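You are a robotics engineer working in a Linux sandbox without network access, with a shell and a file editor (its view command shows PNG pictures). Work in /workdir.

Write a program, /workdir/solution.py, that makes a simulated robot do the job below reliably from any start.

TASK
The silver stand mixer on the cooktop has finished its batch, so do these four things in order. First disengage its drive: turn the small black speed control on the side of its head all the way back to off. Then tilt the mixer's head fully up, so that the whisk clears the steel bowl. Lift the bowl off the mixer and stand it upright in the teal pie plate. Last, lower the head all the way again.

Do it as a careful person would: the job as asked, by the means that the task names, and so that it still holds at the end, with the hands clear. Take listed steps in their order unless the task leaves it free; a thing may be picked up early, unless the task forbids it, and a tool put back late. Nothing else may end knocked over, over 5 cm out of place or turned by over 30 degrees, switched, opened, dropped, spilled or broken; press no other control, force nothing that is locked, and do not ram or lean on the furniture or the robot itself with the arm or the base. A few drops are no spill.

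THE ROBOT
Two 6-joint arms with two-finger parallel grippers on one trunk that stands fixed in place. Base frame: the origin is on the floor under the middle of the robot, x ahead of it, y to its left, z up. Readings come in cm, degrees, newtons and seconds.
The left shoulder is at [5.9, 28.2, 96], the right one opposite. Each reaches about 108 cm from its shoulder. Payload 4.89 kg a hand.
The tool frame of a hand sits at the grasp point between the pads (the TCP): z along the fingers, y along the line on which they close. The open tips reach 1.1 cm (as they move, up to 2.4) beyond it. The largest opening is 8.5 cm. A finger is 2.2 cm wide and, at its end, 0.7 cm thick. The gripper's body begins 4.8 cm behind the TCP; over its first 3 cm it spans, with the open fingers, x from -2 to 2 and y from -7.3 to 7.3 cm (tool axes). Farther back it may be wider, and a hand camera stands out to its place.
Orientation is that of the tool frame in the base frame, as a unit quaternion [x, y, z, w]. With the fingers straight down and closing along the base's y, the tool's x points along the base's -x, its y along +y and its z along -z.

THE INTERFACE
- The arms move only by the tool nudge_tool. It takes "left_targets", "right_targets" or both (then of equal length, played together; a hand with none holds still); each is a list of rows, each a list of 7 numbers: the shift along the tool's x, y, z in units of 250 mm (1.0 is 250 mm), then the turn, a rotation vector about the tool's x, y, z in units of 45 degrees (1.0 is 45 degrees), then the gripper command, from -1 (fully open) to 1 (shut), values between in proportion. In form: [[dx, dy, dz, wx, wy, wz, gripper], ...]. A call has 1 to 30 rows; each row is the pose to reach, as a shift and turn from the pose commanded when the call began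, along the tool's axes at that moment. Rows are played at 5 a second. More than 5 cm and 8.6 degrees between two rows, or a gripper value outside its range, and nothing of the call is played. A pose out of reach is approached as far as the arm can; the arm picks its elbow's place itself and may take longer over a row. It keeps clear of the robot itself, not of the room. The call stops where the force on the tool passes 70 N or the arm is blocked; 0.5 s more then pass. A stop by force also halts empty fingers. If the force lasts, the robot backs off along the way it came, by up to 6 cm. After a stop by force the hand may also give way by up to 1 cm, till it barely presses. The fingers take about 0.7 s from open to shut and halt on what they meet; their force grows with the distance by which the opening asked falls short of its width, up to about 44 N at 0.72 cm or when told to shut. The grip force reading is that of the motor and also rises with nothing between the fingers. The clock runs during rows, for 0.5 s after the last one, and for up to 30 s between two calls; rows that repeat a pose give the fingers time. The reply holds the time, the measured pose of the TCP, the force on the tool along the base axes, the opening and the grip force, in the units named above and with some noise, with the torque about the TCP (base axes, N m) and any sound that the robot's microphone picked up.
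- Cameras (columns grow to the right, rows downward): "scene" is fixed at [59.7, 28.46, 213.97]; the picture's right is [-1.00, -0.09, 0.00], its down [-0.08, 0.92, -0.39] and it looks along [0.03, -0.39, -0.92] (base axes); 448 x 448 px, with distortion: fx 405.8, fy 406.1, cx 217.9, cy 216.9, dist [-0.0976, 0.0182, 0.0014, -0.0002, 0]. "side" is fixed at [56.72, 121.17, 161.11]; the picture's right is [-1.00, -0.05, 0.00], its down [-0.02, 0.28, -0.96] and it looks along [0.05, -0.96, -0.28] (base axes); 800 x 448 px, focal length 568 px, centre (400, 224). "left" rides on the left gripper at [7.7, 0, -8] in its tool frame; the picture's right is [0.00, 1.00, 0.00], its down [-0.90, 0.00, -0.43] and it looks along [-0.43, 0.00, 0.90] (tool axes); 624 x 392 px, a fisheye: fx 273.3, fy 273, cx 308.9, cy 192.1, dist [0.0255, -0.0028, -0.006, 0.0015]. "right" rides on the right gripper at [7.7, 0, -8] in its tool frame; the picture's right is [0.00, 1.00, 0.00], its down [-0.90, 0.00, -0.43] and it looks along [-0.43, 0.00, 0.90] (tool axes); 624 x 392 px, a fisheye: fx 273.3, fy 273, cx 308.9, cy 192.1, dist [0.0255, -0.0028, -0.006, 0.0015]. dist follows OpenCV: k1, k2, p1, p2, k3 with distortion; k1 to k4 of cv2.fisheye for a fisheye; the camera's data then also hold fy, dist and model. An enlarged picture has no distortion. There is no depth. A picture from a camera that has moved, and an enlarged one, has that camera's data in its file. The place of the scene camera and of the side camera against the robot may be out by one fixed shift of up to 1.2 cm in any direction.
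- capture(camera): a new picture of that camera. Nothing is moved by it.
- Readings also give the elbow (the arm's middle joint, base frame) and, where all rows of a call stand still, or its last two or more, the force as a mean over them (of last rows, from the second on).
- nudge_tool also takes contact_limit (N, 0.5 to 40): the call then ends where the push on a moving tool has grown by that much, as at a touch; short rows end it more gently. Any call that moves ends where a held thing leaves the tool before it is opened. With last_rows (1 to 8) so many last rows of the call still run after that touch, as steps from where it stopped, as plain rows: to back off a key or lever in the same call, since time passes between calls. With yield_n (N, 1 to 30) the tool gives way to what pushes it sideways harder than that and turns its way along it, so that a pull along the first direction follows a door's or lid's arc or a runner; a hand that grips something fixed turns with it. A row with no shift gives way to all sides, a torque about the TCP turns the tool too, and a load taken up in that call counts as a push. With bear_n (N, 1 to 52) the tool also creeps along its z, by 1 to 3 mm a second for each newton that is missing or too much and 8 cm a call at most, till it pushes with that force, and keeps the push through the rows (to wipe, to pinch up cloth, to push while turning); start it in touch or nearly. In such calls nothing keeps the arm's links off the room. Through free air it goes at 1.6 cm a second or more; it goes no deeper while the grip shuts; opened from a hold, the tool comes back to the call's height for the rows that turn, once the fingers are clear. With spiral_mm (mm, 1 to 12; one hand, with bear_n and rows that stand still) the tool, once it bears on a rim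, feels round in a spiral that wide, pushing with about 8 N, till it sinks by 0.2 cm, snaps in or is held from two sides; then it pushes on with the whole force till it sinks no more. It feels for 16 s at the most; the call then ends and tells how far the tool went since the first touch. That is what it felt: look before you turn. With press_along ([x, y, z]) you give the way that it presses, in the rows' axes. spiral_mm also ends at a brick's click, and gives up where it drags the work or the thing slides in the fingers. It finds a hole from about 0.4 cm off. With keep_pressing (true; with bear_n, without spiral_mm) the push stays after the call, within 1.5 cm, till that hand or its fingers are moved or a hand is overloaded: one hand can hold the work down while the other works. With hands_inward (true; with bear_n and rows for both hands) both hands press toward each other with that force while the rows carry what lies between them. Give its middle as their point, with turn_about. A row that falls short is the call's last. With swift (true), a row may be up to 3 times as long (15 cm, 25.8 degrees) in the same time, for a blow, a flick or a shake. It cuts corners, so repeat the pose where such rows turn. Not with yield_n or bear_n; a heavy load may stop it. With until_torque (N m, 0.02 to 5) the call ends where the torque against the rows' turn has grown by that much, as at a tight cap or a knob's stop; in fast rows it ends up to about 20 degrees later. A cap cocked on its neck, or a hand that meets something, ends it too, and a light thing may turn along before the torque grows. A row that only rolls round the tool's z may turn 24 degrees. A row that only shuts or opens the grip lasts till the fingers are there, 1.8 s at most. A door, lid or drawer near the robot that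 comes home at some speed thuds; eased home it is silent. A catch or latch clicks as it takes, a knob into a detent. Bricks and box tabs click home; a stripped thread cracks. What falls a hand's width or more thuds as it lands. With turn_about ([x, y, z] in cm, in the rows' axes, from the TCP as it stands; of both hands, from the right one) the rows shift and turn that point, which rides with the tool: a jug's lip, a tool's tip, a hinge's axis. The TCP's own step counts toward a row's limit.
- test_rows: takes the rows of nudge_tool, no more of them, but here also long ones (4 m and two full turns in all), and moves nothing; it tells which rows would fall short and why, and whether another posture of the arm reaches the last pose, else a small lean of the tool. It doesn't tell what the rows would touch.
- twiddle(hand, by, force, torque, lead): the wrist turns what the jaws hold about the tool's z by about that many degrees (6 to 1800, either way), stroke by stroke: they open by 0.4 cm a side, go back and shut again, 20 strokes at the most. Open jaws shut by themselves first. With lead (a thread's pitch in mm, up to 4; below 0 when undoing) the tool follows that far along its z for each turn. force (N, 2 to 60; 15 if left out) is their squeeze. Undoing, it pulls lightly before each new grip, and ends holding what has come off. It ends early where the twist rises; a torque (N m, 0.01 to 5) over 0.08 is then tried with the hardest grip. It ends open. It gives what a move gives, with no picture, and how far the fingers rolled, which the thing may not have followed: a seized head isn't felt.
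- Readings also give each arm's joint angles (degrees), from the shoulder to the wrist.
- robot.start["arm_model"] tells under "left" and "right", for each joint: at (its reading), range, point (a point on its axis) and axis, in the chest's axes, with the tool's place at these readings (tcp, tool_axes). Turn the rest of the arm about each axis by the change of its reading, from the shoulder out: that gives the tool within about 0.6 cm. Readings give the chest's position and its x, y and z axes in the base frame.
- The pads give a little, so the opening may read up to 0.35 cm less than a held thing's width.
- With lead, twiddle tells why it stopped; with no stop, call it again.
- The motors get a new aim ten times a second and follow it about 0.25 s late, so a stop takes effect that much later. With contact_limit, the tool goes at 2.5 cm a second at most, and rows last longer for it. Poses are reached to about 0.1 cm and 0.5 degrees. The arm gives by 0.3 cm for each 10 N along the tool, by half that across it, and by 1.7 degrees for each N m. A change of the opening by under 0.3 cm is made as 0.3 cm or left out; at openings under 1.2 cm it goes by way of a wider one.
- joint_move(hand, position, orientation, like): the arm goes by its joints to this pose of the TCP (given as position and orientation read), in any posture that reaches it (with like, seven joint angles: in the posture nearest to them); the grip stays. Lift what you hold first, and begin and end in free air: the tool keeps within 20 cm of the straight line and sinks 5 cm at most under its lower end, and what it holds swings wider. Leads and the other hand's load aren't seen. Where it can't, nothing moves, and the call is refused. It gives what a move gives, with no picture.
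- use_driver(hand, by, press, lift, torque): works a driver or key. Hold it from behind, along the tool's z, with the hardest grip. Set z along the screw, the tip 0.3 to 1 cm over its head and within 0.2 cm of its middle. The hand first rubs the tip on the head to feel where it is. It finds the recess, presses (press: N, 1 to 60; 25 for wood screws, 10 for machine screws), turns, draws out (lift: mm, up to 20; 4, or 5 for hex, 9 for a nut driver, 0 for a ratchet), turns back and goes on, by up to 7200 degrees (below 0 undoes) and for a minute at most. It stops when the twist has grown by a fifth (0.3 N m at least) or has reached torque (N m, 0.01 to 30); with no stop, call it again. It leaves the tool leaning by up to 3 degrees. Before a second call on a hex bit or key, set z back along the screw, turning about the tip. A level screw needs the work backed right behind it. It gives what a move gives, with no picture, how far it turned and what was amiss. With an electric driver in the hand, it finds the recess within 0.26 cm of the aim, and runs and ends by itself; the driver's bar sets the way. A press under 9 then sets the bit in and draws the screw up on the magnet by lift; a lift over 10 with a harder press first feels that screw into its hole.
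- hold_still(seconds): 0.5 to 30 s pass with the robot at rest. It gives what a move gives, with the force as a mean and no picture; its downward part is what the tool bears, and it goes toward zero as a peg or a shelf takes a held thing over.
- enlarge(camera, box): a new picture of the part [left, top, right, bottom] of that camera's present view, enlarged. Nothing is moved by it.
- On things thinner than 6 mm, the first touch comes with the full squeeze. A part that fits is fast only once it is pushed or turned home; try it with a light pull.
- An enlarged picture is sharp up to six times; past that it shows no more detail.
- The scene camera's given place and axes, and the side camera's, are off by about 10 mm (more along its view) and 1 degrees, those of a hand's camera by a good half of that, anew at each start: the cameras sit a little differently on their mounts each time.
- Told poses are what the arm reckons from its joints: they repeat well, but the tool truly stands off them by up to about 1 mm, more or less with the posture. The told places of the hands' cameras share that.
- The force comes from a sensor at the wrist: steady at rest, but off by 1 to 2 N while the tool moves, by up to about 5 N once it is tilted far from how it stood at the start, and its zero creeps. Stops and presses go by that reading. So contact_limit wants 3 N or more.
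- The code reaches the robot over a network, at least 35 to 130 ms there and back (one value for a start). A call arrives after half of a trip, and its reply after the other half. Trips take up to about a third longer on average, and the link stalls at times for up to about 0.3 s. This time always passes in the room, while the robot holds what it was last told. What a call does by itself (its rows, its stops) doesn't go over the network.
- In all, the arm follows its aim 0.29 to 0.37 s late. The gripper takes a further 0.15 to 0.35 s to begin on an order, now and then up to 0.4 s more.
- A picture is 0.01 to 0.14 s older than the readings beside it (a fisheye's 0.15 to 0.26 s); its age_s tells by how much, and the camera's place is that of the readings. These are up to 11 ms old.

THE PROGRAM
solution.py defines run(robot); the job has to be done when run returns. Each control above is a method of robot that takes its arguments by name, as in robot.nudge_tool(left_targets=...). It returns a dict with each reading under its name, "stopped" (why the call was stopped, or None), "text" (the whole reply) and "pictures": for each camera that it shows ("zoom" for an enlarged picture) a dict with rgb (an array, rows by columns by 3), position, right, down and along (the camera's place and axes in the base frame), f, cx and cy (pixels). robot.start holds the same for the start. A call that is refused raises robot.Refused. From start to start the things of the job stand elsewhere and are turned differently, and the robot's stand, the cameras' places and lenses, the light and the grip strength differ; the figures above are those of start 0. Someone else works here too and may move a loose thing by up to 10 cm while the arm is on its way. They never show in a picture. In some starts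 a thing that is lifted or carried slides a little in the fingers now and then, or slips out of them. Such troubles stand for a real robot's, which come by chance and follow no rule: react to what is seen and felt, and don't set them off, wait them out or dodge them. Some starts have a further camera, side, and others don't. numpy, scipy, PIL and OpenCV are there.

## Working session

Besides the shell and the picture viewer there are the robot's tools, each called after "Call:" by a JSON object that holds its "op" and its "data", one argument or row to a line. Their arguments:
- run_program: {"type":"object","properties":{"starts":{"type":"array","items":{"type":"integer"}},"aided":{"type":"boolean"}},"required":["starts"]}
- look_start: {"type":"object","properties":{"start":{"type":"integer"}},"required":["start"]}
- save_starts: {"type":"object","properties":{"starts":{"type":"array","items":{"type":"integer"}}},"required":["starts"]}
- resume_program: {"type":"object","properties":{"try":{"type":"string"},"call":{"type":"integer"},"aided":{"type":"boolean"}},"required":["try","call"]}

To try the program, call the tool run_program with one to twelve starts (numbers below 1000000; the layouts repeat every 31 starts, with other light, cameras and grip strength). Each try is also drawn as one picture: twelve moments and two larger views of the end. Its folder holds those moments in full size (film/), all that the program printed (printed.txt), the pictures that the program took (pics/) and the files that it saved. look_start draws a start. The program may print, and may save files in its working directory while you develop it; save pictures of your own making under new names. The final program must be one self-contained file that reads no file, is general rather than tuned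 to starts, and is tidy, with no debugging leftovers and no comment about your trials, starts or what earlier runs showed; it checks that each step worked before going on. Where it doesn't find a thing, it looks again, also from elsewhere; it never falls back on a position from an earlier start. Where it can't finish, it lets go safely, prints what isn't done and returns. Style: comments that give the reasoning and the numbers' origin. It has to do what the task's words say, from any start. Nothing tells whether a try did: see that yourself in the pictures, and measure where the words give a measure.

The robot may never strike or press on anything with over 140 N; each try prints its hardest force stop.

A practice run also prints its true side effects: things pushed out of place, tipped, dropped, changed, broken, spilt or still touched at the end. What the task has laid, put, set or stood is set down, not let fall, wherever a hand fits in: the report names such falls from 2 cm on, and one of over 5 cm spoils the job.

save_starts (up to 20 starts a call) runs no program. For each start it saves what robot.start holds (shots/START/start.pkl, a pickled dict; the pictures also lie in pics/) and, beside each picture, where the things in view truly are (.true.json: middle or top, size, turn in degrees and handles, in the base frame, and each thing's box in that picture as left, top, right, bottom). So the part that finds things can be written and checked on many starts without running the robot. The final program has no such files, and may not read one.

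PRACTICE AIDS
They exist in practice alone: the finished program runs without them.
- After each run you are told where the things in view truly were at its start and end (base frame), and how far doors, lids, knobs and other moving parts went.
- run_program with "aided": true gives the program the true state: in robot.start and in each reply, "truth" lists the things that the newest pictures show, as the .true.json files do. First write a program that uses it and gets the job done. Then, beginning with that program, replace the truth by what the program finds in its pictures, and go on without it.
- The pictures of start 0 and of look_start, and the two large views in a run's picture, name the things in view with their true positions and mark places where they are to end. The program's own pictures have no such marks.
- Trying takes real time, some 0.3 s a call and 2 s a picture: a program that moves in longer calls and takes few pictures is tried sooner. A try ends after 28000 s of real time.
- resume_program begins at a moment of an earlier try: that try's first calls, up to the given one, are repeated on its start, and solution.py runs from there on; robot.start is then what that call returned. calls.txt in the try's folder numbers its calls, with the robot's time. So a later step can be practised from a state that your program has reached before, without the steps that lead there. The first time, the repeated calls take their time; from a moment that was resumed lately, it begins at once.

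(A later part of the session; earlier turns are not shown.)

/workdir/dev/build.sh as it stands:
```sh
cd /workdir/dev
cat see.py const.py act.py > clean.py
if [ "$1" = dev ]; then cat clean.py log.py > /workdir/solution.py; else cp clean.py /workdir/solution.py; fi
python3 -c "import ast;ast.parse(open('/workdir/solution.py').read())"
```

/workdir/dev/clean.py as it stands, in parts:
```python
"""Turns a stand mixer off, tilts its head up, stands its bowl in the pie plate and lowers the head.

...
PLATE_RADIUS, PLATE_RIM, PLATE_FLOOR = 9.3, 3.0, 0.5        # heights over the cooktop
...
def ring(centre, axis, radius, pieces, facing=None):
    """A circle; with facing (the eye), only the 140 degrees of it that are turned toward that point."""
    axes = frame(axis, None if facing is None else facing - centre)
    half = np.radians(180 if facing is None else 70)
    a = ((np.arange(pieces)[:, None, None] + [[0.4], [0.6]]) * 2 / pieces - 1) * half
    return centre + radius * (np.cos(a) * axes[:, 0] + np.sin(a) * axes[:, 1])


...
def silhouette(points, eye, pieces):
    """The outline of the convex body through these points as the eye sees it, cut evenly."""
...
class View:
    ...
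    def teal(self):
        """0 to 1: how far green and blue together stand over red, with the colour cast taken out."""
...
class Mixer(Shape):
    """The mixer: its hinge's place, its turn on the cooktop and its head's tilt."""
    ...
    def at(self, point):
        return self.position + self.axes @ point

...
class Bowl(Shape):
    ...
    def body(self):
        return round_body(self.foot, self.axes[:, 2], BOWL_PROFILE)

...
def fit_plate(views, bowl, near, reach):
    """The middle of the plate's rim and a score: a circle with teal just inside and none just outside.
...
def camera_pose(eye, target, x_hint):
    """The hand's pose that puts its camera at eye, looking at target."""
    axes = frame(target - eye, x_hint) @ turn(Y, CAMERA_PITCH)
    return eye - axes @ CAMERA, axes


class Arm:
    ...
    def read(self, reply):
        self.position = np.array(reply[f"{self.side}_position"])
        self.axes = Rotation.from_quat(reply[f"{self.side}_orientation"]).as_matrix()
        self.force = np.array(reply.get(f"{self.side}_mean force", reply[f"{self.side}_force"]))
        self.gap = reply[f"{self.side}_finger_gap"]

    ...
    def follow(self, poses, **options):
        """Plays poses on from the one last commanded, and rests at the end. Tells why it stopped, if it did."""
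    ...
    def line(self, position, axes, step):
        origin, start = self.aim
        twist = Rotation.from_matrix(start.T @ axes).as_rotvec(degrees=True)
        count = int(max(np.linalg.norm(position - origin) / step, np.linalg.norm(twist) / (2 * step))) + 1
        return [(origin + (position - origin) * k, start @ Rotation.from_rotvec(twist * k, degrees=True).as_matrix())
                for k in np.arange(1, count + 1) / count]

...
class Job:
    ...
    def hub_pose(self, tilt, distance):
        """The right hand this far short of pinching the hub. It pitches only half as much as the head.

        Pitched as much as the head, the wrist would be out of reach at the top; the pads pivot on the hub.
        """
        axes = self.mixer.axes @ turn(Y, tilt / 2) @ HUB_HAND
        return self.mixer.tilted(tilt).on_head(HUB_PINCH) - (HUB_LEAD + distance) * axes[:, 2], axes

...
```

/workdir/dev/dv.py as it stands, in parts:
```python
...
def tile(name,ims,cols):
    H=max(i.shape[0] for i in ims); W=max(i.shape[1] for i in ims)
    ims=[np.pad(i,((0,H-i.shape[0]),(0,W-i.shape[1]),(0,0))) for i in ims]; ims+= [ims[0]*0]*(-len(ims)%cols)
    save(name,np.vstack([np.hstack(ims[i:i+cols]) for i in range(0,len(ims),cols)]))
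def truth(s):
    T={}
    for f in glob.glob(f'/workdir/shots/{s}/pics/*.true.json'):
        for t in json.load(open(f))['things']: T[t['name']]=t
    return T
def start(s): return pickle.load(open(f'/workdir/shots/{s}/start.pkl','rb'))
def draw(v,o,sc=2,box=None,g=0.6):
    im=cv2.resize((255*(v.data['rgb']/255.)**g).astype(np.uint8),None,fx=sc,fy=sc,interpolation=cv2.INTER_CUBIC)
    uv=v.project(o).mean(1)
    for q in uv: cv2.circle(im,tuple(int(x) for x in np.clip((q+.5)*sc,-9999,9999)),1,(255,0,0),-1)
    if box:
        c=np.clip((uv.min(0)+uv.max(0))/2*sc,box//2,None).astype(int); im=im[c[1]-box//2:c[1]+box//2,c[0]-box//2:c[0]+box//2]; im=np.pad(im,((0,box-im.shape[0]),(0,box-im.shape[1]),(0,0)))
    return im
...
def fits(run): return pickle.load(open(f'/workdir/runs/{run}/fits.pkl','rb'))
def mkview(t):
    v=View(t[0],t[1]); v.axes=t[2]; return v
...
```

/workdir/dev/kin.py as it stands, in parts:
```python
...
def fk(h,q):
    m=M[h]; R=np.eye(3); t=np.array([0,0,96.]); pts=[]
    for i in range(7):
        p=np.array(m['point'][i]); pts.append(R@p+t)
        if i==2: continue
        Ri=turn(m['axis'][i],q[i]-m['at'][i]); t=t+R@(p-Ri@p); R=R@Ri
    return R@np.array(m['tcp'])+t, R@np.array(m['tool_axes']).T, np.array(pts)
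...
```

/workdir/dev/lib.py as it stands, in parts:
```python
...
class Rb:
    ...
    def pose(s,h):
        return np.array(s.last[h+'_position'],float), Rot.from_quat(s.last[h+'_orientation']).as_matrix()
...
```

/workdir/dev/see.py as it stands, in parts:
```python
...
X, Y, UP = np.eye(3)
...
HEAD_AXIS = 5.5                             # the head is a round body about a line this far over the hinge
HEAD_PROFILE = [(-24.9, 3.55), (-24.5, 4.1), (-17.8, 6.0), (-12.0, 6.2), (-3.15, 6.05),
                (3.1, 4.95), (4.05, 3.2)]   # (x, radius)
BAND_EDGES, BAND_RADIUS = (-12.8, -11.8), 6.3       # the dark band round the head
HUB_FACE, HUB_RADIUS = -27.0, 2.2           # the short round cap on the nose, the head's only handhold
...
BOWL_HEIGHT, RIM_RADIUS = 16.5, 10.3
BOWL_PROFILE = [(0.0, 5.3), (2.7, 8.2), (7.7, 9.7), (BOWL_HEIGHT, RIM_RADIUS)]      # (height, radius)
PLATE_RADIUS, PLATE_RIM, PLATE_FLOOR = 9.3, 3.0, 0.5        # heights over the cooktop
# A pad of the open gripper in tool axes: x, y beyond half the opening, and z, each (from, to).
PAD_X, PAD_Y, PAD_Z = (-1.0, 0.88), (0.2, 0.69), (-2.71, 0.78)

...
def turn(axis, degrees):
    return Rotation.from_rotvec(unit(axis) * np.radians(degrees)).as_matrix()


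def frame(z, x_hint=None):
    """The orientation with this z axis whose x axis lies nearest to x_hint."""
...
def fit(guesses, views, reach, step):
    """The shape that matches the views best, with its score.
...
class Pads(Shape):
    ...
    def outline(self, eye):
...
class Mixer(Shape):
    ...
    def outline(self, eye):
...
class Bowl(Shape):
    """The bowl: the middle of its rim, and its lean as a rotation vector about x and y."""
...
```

View /workdir/pics/h1.png

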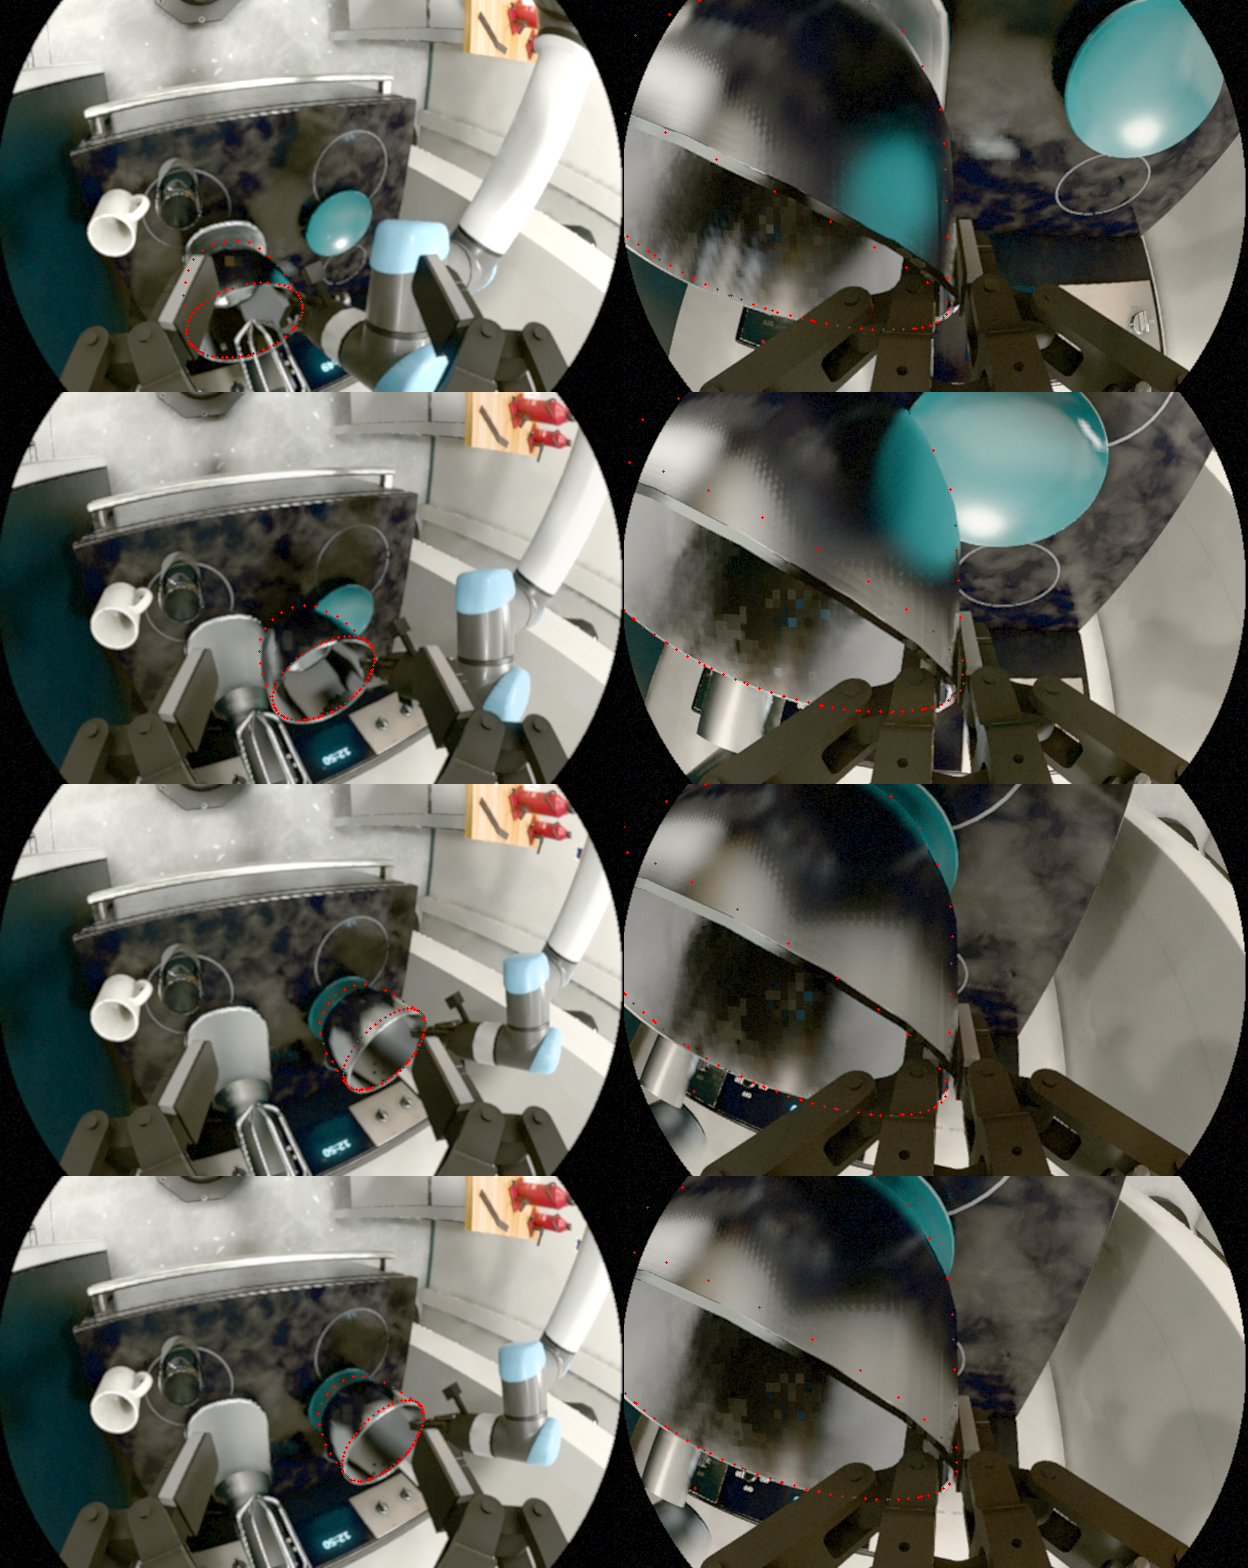

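```bash
cd /workdir/dev && python3 - <<'EOF'
import re
s=open('see.py').read()
s=s.replace("""HEAD_PROFILE = [(-24.9, 3.55), (-24.5, 4.1), (-17.8, 6.0), (-12.0, 6.2), (-3.15, 6.05),
                (3.1, 4.95), (4.05, 3.2)]   # (x, radius)
BAND_EDGES, BAND_RADIUS = (-12.8, -11.8), 6.3 ""","""HEAD_PROFILE = [(-24.8, 3.7), (-24.6, 4.1), (-18.8, 6.0), (-12.4, 6.2), (-3.8, 6.2),
                (3.4, 5.0), (4.0, 3.2)]     # (x, radius)
BAND_EDGES, BAND_RADIUS = (-12.6, -11.6), 6.15 """)
s=s.replace("BOWL_PROFILE = [(0.0, 5.3), (2.7, 8.2), (7.7, 9.7), (BOWL_HEIGHT, RIM_RADIUS)] ","BOWL_PROFILE = [(0.0, 4.9), (3.5, 7.6), (8.0, 9.7), (BOWL_HEIGHT, RIM_RADIUS)] ")
s=s.replace("PAD_X, PAD_Y, PAD_Z = (-1.0, 0.88), (0.2, 0.69), (-2.71, 0.78)","PAD_X, PAD_Y, PAD_Z = (-0.98, 0.9), (0.2, 0.68), (-2.71, 0.76)")
open('see.py','w').write(s)
EOF
cat > h2.py <<'EOF'
from dv import *
import sys
RIM_HAND = turn(X, -4) @ frame([0.5, 0, -0.866], -X)
RIM_PINCH=np.array([0, 10.05, -1.3])
def held_guesses(p,R):
    G=[]
    for swing in np.arange(-16,17,2):
        for droop in (-3,0,3):
            for sink in np.arange(-0.6,1.9,0.3):
                up=(turn(R[:,1],swing)@R@RIM_HAND.T@turn(X,droop))
                rim=p-up@(RIM_PINCH+sink*UP)
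                lean=np.cross(UP,up[:,2]); lean=np.degrees(np.arcsin(np.linalg.norm(lean)))*lean/(np.linalg.norm(lean)+1e-9)
                G.append(Bowl([*rim,*lean[:2]]))
    return G
ims=[]
for run in ('011_start1','011_start6'):
    for f in fits(run):
        if f['kind']!='Bowl' or len(f['views'])<2 or f['views'][1][0]['tool'][2]>2: continue
        vr,vl=[mkview(t) for t in f['views']]; p,R,gap=f['views'][1][0]['tool']; tb=f['truth']['mixing bowl']
        G=held_guesses(p,R); out=[]
        for vs in ([vl],[vl,vr]):
            t0=time.time(); b=fit(G,vs,[0,0,0],0.5)
            mid=b.position-8.25*b.axes[:,2]
            out.append('%s lean %s %.1f sc %.2f %.1fs'%(mid-tb['centre'],b.pose[3:],b.lean,b.score,time.time()-t0))
            if len(vs)==1: ims.append(draw(vl,b.outline(vl.eye),sc=1))
        print(run[-1],'tilt',tb['tilt'],*out,sep=' | ')
tile('h2',[ims[i] for i in (0,4,len(ims)-3,len(ims)-2)],2)
EOF
python3 h2.py
```

```text
1 | tilt | 2 | [0.69 0.11 0.25] lean [-1.67 -1.02] 2.0 sc 0.18 0.5s | [-1.49  0.12  0.56] lean [-1.29  1.42] 1.9 sc 0.18 1.1s
1 | tilt | 2 | [0.28 0.06 0.25] lean [-1.91  0.41] 2.0 sc 0.17 0.6s | [-0.27  0.08  0.21] lean [-1.56  0.37] 1.6 sc 0.20 0.9s
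1 | tilt | 2 | [0.89 0.07 0.14] lean [-2.13 -0.27] 2.2 sc 0.18 0.5s | [-0.71 -0.07  0.29] lean [-1.08 -0.15] 1.1 sc 0.20 1.0s
1 | tilt | 3 | [-0.42  0.12  0.41] lean [-3.17  0.64] 3.2 sc 0.17 0.5s | [-0.56  0.17  0.39] lean [-2.86  0.71] 3.0 sc 0.17 0.9s
1 | tilt | 3 | [-0.44  0.19  0.38] lean [-3.01  0.56] 3.1 sc 0.18 0.5s | [-0.52  0.18  0.31] lean [-2.74  0.8 ] 2.9 sc 0.21 0.9s
1 | tilt | 3 | [-0.29  0.19  0.37] lean [-3.02  0.51] 3.1 sc 0.17 0.6s | [-0.57  0.15  0.45] lean [-3.02  1.36] 3.3 sc 0.21 0.9s
1 | tilt | 2 | [-0.58  0.05  0.38] lean [-1.68  0.9 ] 1.9 sc 0.20 0.6s | [-1.25  0.08  0.45] lean [-1.53  1.65] 2.3 sc 0.17 0.9s
1 | tilt | 2 | [-0.62  0.05  0.4 ] lean [-1.67  0.84] 1.9 sc 0.20 0.5s | [-0.7   0.1   0.36] lean [-1.43  1.14] 1.8 sc 0.21 1.0s
1 | tilt | 2 | [-0.62 -0.04  0.37] lean [-1.66  0.93] 1.9 sc 0.19 0.5s | [-0.77  0.    0.37] lean [-1.32  0.87] 1.6 sc 0.20 0.8s
1 | tilt | 1 | [-0.43 -0.08  0.28] lean [-0.69 -0.01] 0.7 sc 0.18 0.5s | [-1.35  0.06  0.43] lean [-0.46  1.35] 1.4 sc 0.18 0.9s
1 | tilt | 1 | [-0.42  0.07  0.27] lean [-0.63  0.  ] 0.6 sc 0.17 0.6s | [-0.67  0.11  0.25] lean [-1.08  1.22] 1.6 sc 0.21 0.9s
1 | tilt | 1 | [-0.46  0.03  0.26] lean [-0.66 -0.07] 0.7 sc 0.17 0.5s | [-0.95  0.06  0.34] lean [-0.57  0.32] 0.7 sc 0.19 0.9s
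6 | tilt | 3 | [-0.2   0.1   0.34] lean [-2.33  1.05] 2.6 sc 0.23 0.6s | [0.45 0.2  0.16] lean [-2.29 -0.36] 2.3 sc 0.24 0.8s
6 | tilt | 2 | [0.14 0.07 0.14] lean [-1.83  1.09] 2.1 sc 0.24 0.6s | [ 0.59 -0.32 -0.03] lean [-2.18  0.34] 2.2 sc 0.23 0.9s
6 | tilt | 2 | [-0.39  0.12  0.32] lean [2.82 1.32] 3.1 sc 0.23 0.4s | [0.73 0.25 0.08] lean [ 2.69 -0.67] 2.8 sc 0.23 1.0s
6 | tilt | 1 | [-0.84  0.07  0.4 ] lean [1.62 1.61] 2.3 sc 0.21 0.5s | [ 0.9  -0.14  0.  ] lean [ 1.53 -0.55] 1.6 sc 0.24 1.0s
6 | tilt | 1 | [-0.02  0.1   0.23] lean [1.65 0.92] 1.9 sc 0.25 0.5s | [ 1.73  0.21 -0.09] lean [ 1.97 -2.35] 3.1 sc 0.34 1.0s
6 | tilt | 4 | [0.15 0.29 0.16] lean [-1.34  1.39] 1.9 sc 0.23 0.6s | [ 1.27  0.44 -0.07] lean [-3.04  2.14] 3.7 sc 0.31 0.9s
6 | tilt | 0 | [0.6  0.27 0.18] lean [ 0.8  -0.05] 0.8 sc 0.23 0.6s | [ 1.21  0.27 -0.02] lean [-0.77  0.48] 0.9 sc 0.33 1.1s
```

View /workdir/pics/h2.png

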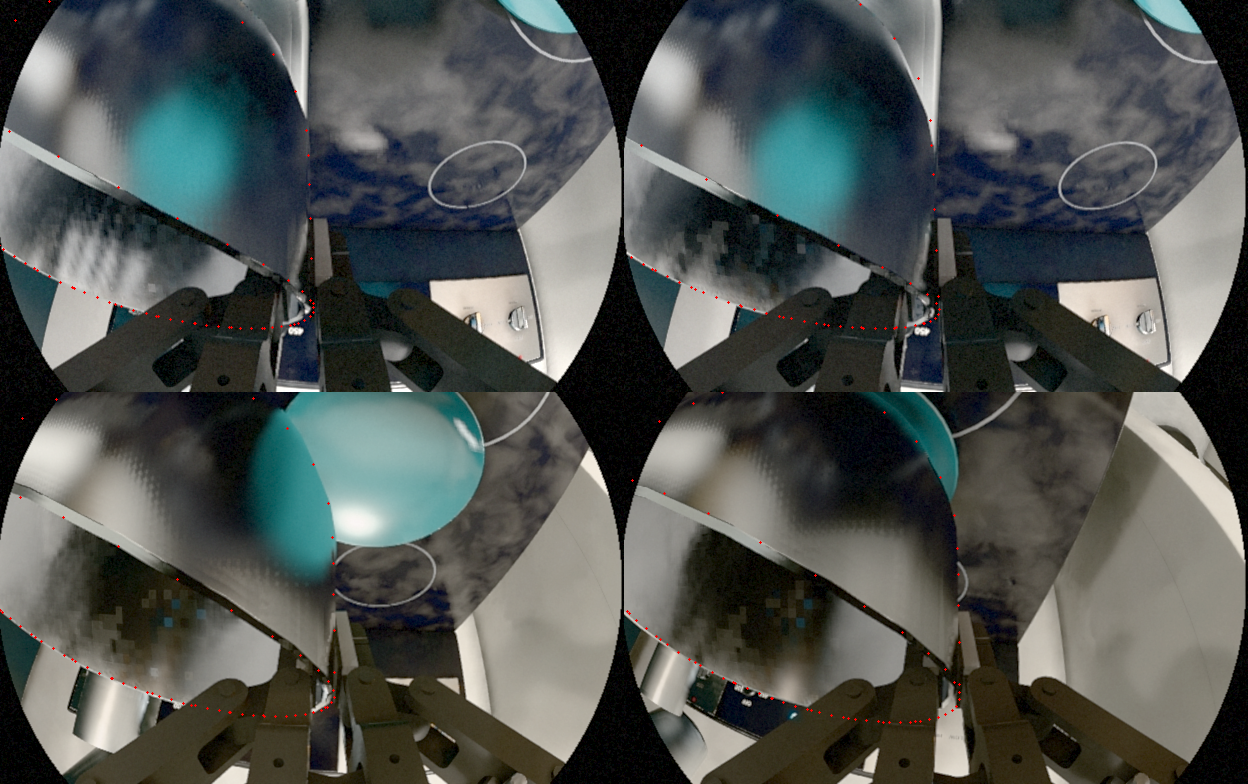

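```bash
cd /workdir/dev && cat > h3.py <<'EOF'
from dv import *
import sys
RIM_HAND = turn(X, -4) @ frame([0.5, 0, -0.866], -X)
RIM_PINCH=np.array([0, 10.05, -1.3])
class Held(Bowl):
    R=10.3;NEAR=0;SIL=30;N=60
    def outline(self, eye):
        up=self.axes[:,2]
        P=[ring(self.position, up, RIM_RADIUS, self.N), silhouette(self.body(), eye, self.SIL)]
        if self.NEAR: P.append(ring(self.position,up,self.R,self.NEAR,eye))
        return np.concatenate(P)
def held_guesses(p,R):
    G=[]
    for swing in np.arange(-16,17,2):
        for droop in (-3,0,3):
            for sink in np.arange(-0.6,1.9,0.3):
                up=(turn(R[:,1],swing)@R@RIM_HAND.T@turn(X,droop))
                rim=p-up@(RIM_PINCH+sink*UP)
                lean=np.cross(UP,up[:,2]); lean=np.degrees(np.arcsin(np.linalg.norm(lean)))*lean/(np.linalg.norm(lean)+1e-9)
                G.append(Held([*rim,*lean[:2]]))
    return G
D=[]
for run in ('011_start1','011_start6'):
    for f in fits(run):
        if f['kind']!='Bowl' or len(f['views'])<2 or f['views'][1][0]['tool'][2]>2: continue
        D.append((mkview(f['views'][1]),f['views'][1][0]['tool'],f['truth']['mixing bowl']))
D=[D[i] for i in (0,3,6,9,12,13,14,15,16,17,18)]
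def ev(name,step=0.5):
    E=[]
    for vl,(p,R,g),tb in D:
        b=fit(held_guesses(p,R),[vl],[0,0,0],step); E.append([*(b.position-8.25*b.axes[:,2]-tb['centre']),b.lean-tb['tilt'],b.score])
    E=np.array(E); print(name,'mean',E.mean(0),'sd',E.std(0),'max',np.abs(E).max(0)[:4],flush=True)
ev('base')
for prof in ([(0.0, 5.3), (2.7, 8.2), (7.7, 9.7), (16.5, 10.3)],[(0,4.9),(2.5,7.3),(5.2,9.0),(8,9.7),(16.5,10.3)],[(0,4.9),(2.5,7.3),(5.2,8.8),(8,9.6),(11,10.05),(16.5,10.3)],[(0,4.9),(2.5,7.6),(5.2,9.2),(8,9.85),(16.5,10.3)]):
    see.BOWL_PROFILE=prof; Held.NEAR=0;Held.SIL=30; ev(str(prof))
    Held.NEAR=30;Held.SIL=60; ev('   near,sil60')
    ev('   step .35',0.35)
EOF
python3 h3.py
```

```text
base mean [-0.12  0.11  0.28  0.14  0.21] sd [0.46 0.1  0.09 0.89 0.03] max [0.84 0.29 0.41 2.07]
[(0.0, 5.3), (2.7, 8.2), (7.7, 9.7), (16.5, 10.3)] mean [0.21 0.06 0.21 0.14 0.22] sd [0.53 0.08 0.09 0.48 0.03] max [1.16 0.19 0.37 1.03]
   near,sil60 mean [0.47 0.04 0.15 0.16 0.23] sd [0.42 0.11 0.12 0.72 0.02] max [1.27 0.2  0.36 1.72]
   step .35 mean [0.3  0.01 0.17 0.33 0.23] sd [0.32 0.12 0.09 0.4  0.02] max [1.16 0.2  0.38 1.02]
[(0, 4.9), (2.5, 7.3), (5.2, 9.0), (8, 9.7), (16.5, 10.3)] mean [0.26 0.08 0.2  0.13 0.22] sd [0.48 0.1  0.08 0.64 0.02] max [1.16 0.19 0.31 1.65]
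   near,sil60 mean [0.36 0.06 0.17 0.08 0.22] sd [0.4  0.12 0.12 0.77 0.02] max [0.99 0.19 0.39 1.97]
   step .35 mean [0.18 0.01 0.19 0.22 0.23] sd [0.24 0.12 0.11 0.46 0.02] max [0.58 0.21 0.36 1.03]
[(0, 4.9), (2.5, 7.3), (5.2, 8.8), (8, 9.6), (11, 10.05), (16.5, 10.3)] mean [0.13 0.08 0.23 0.08 0.22] sd [0.54 0.08 0.09 0.67 0.02] max [1.04 0.25 0.4  1.37]
   near,sil60 mean [0.23 0.07 0.18 0.23 0.22] sd [0.35 0.09 0.08 0.44 0.02] max [0.97 0.19 0.35 0.98]
   step .35 mean [0.03 0.05 0.21 0.25 0.23] sd [0.33 0.1  0.09 0.41 0.02] max [0.68 0.18 0.37 0.94]
[(0, 4.9), (2.5, 7.6), (5.2, 9.2), (8, 9.85), (16.5, 10.3)] mean [ 0.51  0.02  0.16 -0.02  0.22] sd [0.46 0.09 0.11 0.47 0.03] max [1.19 0.16 0.31 1.27]
   near,sil60 mean [0.76 0.03 0.09 0.26 0.22] sd [0.48 0.1  0.11 0.7  0.02] max [1.84 0.19 0.36 1.45]
   step .35 mean [ 0.35 -0.01  0.16  0.28  0.23] sd [0.47 0.1  0.12 0.35 0.02] max [1.37 0.19 0.38 0.93]
```

```bash
cd /workdir/dev && cat > h4.py <<'EOF'
from dv import *
B=[f for f in fits('011_start6') if f['kind']=='Bowl']
f=B[16]; vs=[mkview(t) for t in f['views']]; b=Bowl(f['pose']); pl=np.array(f['truth']['pie plate']['centre']); pl[2]=94.5
ims=[]
for v in vs:
    ims.append(draw(v,np.concatenate([b.outline(v.eye),ring(pl,UP,PLATE_RADIUS,40)]),sc=1)); ims.append(np.repeat((v.teal()*255).astype(np.uint8)[...,None],3,2))
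    print(fit_plate([v],b,pl,30))
print(fit_plate(vs,b,pl,30),pl)
tile('h4',ims,2)
EOF
python3 h4.py
```

```text
(array([80.2, 18.5, 94.5]), np.float32(0.02078195))
(array([80. , 18.3, 94.5]), np.float32(0.118006974))
(array([80.1, 18.4, 94.5]), np.float32(0.13532986)) [79.9 18.2 94.5]
```

View /workdir/pics/h4.png

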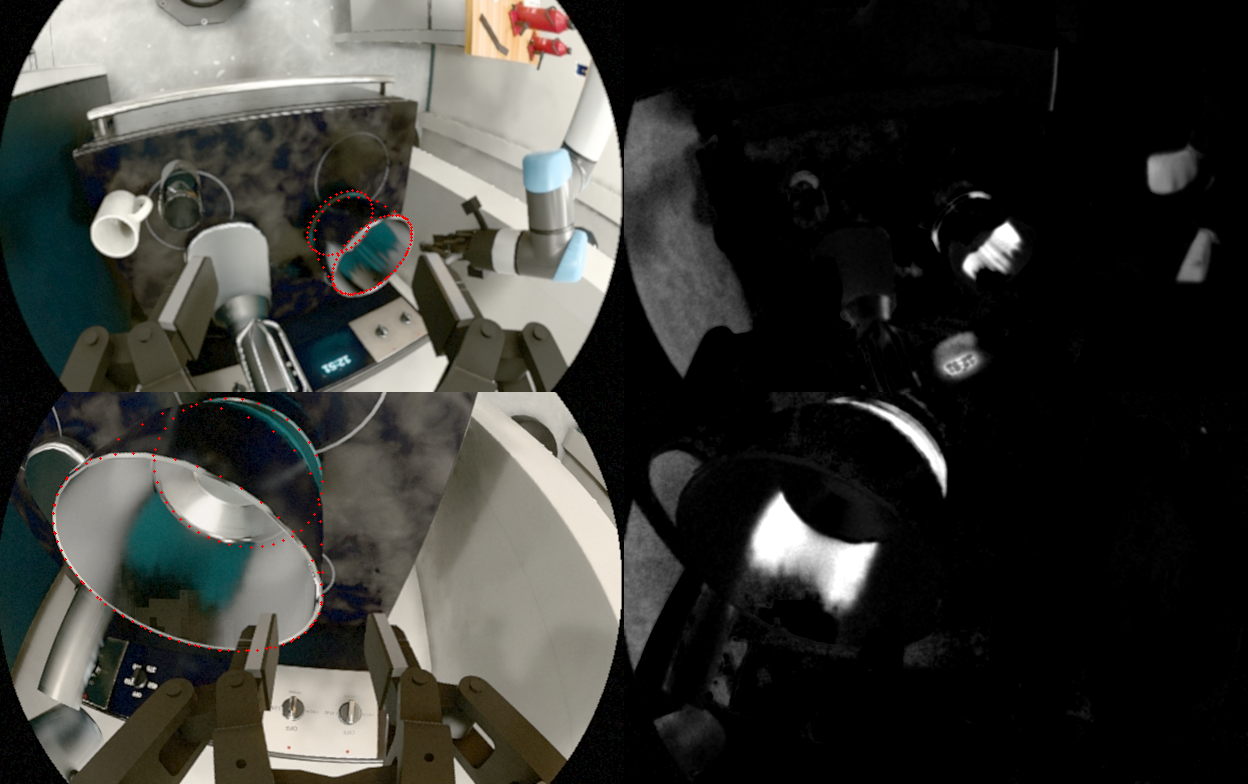

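```bash
cd /workdir/dev && bash build.sh dev && cat kin.py | head -60 && cat > k4.py <<'EOF'
import clean as c, kin, numpy as np,pickle
from dv import start,truth
np.set_printoptions(precision=1,suppress=True,linewidth=170)
def clear(q,P):
    pts=kin.fk('right',q)[2]; best=99
    for t in np.linspace(0,1,12):
        p=pts[3]*(1-t)+pts[4]*t; r=6.7 if t>0.9 or t<0.1 else 4.5
        d=np.hypot(max(0,(P[0]-67)-p[0]),max(0,p[1]-(P[1]-37)))-r; best=min(best,d)
    return best
def walk(name,poses,q,P,pr=True):
    o=kin.follow('right',poses,q); cl=[clear(x,P) for x,_ in o]
    if pr: print('  %-16s err %.1f clear min %.1f end %.1f'%(name,max(e for _,e in o),min(cl),cl[-1]),o[-1][0],poses[-1][0],'wrist',kin.fk('right',o[-1][0])[2][4])
    return o[-1][0]
EYES=[(-61,1,8),(-70,1,8),(-78,1,8),(-63,1,18),(-78,1,18),(-65,6,0),(-78,6,0),(-61,1,8)]; TG=np.array([-22,16,-22.])
for s in (0,6,7):
    d=start(s); P=np.array(truth(s)['silver mixer head']['pivot']); q=d['right_joint angles']; print(s,P,'start clear %.1f'%clear(q,P))
    j=c.Job.__new__(c.Job); j.mixer=c.Mixer([*P,0,0])
    cur=kin.fk('right',q)[:2]
    seq=[('pre0',j.hub_pose(0,15)),('hub0',j.hub_pose(0,0)),('hub25',j.hub_pose(25,0)),('hub50',j.hub_pose(50,0)),('back',j.hub_pose(50,12))]
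    seq+=[('w%s'%(e,),c.camera_pose(j.mixer.at(e),j.mixer.at(TG),-c.X)) for i,e in enumerate(EYES)]+[('pre50',j.hub_pose(50,15))]
    for n,po in seq: q=walk(n,kin.line(*cur,*po),q,P,n[0]=='w' or n=='pre50'); cur=po
T=truth(11); print(T['glass jar'],T['pie plate'],T['mug'])
EOF
python3 k4.py
```

```text
import numpy as np,pickle
from lib import *
from scipy.optimize import least_squares
M=pickle.load(open('/workdir/shots/1/start.pkl','rb'))['arm_model']
def fk(h,q):
    m=M[h]; R=np.eye(3); t=np.array([0,0,96.]); pts=[]
    for i in range(7):
        p=np.array(m['point'][i]); pts.append(R@p+t)
        if i==2: continue
        Ri=turn(m['axis'][i],q[i]-m['at'][i]); t=t+R@(p-Ri@p); R=R@Ri
    return R@np.array(m['tcp'])+t, R@np.array(m['tool_axes']).T, np.array(pts)
def ik(h,p,R,q0):
    idx=[0,1,3,4,5,6]; rg=np.array(M[h]['range'])[idx]
    def full(x): q=np.zeros(7); q[idx]=x; return q
    def f(x):
        a,B,_=fk(h,full(x)); return np.r_[a-p,Rot.from_matrix(B.T@R).as_rotvec()*30]
    r=least_squares(f,np.clip(np.array(q0,float)[idx],rg[:,0]+.01,rg[:,1]-.01),bounds=(rg[:,0],rg[:,1]))
    return full(r.x),np.linalg.norm(r.fun)
def follow(h,poses,q):
    out=[]
    for p,R in poses:
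        q,e=ik(h,p,R,q); out.append((q,e))
    return out
def line(p0,R0,p,R,step=3.,dstep=6.):
    return Rb.line(None,np.array(p0,float),R0,np.array(p,float),R,step,dstep)
0 [ 98.5 -15.  120.5] start clear 9.8
  w(-61, 1, 8)     err 0.0 clear min 8.8 end 8.8 [ 11.2 -17.1   0.  102.8 115.9  71.1  22. ] [ 47.8 -12.1 124.7] wrist [ 32.  -36.2 139.5]
  w(-70, 1, 8)     err 0.0 clear min 9.3 end 11.1 [ 15.9 -29.5   0.  111.4 118.6  76.2  27.7] [ 39.1 -12.6 125.7] wrist [ 23.  -36.4 138.5]
  w(-78, 1, 8)     err 0.0 clear min 12.3 end 14.9 [ 24.2 -38.8   0.  116.  118.7  83.5  34.8] [ 31.3 -12.9 126.3] wrist [ 16.3 -36.6 137.8]
  w(-63, 1, 18)    err 0.0 clear min 9.9 end 9.9 [ 14.  -13.3   0.   82.7  92.8  75.7  20.4] [ 45.3 -12.2 133.7] wrist [ 31.9 -34.8 151.2]
  w(-78, 1, 18)    err 0.0 clear min 10.5 end 14.7 [ 26.  -30.5   0.   94.5  97.3  85.4  32.4] [ 31.  -12.7 135.1] wrist [ 18.  -35.4 149.8]
  w(-65, 6, 0)     err 0.0 clear min 13.7 end 13.8 [ 24.2 -18.2   0.  117.7 141.2  85.8  33.6] [ 44.4  -8.1 118.6] wrist [ 28.9 -31.  129.9]
  w(-78, 6, 0)     err 0.0 clear min 14.4 end 18.2 [ 40.5 -31.    0.  125.9 140.6 101.   45.2] [ 31.6  -8.6 119.6] wrist [ 18.6 -30.3 129.1]
  w(-61, 1, 8)     err 0.0 clear min 8.8 end 8.8 [ 11.2 -17.1   0.  102.8 115.9  71.1  22. ] [ 47.8 -12.1 124.7] wrist [ 32.  -36.2 139.5]
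  pre50            err 0.0 clear min 9.1 end 13.2 [ 16.8  11.1   0.   56.8 132.  105.2   7.3] [ 70.9 -15.  151.2] wrist [ 48.4 -28.4 152.4]
6 [ 98.5 -10.  120.5] start clear 0.0
  w(-61, 1, 8)     err 0.0 clear min 7.4 end 7.4 [ 18.7 -12.6   0.  100.1 119.5  75.   28.7] [ 47.8  -7.1 124.7] wrist [ 34.  -31.8 139.2]
  w(-70, 1, 8)     err 0.0 clear min 7.7 end 9.6 [ 25.6 -23.6   0.  108.6 123.3  82.1  35.4] [ 39.1  -7.6 125.7] wrist [ 25.6 -31.8 138.3]
  w(-78, 1, 8)     err 0.0 clear min 10.5 end 12.9 [ 35.6 -31.1   0.  113.3 124.   91.1  43.4] [ 31.3  -7.9 126.3] wrist [ 19.3 -31.6 137.7]
  w(-63, 1, 18)    err 0.0 clear min 8.7 end 8.7 [21.3 -9.2  0.  79.8 95.6 78.7 27.2] [ 45.3  -7.2 133.7] wrist [ 33.9 -30.4 151. ]
  w(-78, 1, 18)    err 0.0 clear min 8.9 end 13.1 [ 36.  -24.4   0.   91.8 101.   90.9  40.8] [ 31.   -7.7 135.1] wrist [ 20.7 -30.5 149.8]
  w(-65, 6, 0)     err 0.0 clear min 12.3 end 12.8 [ 31.5 -12.2   0.  113.4 143.1  90.7  39.1] [ 44.4  -3.1 118.6] wrist [ 30.7 -26.  129.9]
  w(-78, 6, 0)     err 0.0 clear min 13.3 end 17.0 [ 48.2 -22.8   0.  121.5 143.1 106.4  50.7] [ 31.6  -3.6 119.6] wrist [ 20.3 -24.9 129.2]
  w(-61, 1, 8)     err 0.0 clear min 7.4 end 7.4 [ 18.7 -12.6   0.  100.1 119.5  75.   28.7] [ 47.8  -7.1 124.7] wrist [ 34.  -31.8 139.2]
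  pre50            err 0.0 clear min 8.0 end 9.9 [ 22.2  15.5   0.   51.1 129.9 110.    9.8] [ 70.9 -10.  151.2] wrist [ 49.6 -23.5 152.5]
7 [ 93.5 -10.  120.5] start clear 4.5
  w(-61, 1, 8)     err 0.0 clear min 7.1 end 7.1 [ 21.4 -18.2   0.  104.1 118.6  76.5  31.1] [ 42.8  -7.1 124.7] wrist [ 29.8 -31.9 139.1]
  w(-70, 1, 8)     err 0.0 clear min 7.2 end 8.7 [ 30.3 -28.2   0.  111.2 121.6  85.   39.2] [ 34.1  -7.6 125.7] wrist [ 21.9 -31.9 138.3]
  w(-78, 1, 8)     err 0.0 clear min 9.6 end 11.7 [ 43.5 -34.1   0.  114.5 121.7  96.3  49.2] [ 26.3  -7.9 126.3] wrist [ 16.2 -31.3 137.8]
  w(-63, 1, 18)    err 0.0 clear min 8.1 end 8.4 [ 24.3 -14.2   0.   83.8  95.1  79.9  29.9] [ 40.3  -7.2 133.7] wrist [ 29.7 -30.5 150.9]
  w(-78, 1, 18)    err 0.0 clear min 8.4 end 11.7 [ 43.1 -27.1   0.   93.1  99.2  94.8  46.6] [ 26.   -7.7 135.1] wrist [ 17.5 -30.3 149.8]
  w(-65, 6, 0)     err 0.0 clear min 11.4 end 12.3 [ 36.  -16.8   0.  116.7 141.7  93.7  42.4] [ 39.4  -3.1 118.6] wrist [ 26.9 -26.  129.9]
  w(-78, 6, 0)     err 0.0 clear min 12.8 end 16.0 [ 56.  -25.2   0.  122.5 139.7 111.8  56.8] [ 26.6  -3.6 119.6] wrist [ 17.  -24.4 129.5]
  w(-61, 1, 8)     err 0.0 clear min 7.1 end 7.1 [ 21.4 -18.2   0.  104.1 118.6  76.5  31.1] [ 42.8  -7.1 124.7] wrist [ 29.8 -31.9 139.1]
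  pre50            err 0.0 clear min 7.7 end 8.5 [ 24.5   9.3   0.   58.9 131.  112.1  10.9] [ 65.9 -10.  151.2] wrist [ 45.1 -23.4 152.5]Traceback (most recent call last):
  File "/workdir/dev/k4.py", line 22, in <module>
    T=truth(11); print(T['glass jar'],T['pie plate'],T['mug'])
                       ~^^^^^^^^^^^^^
KeyError: 'glass jar'
```

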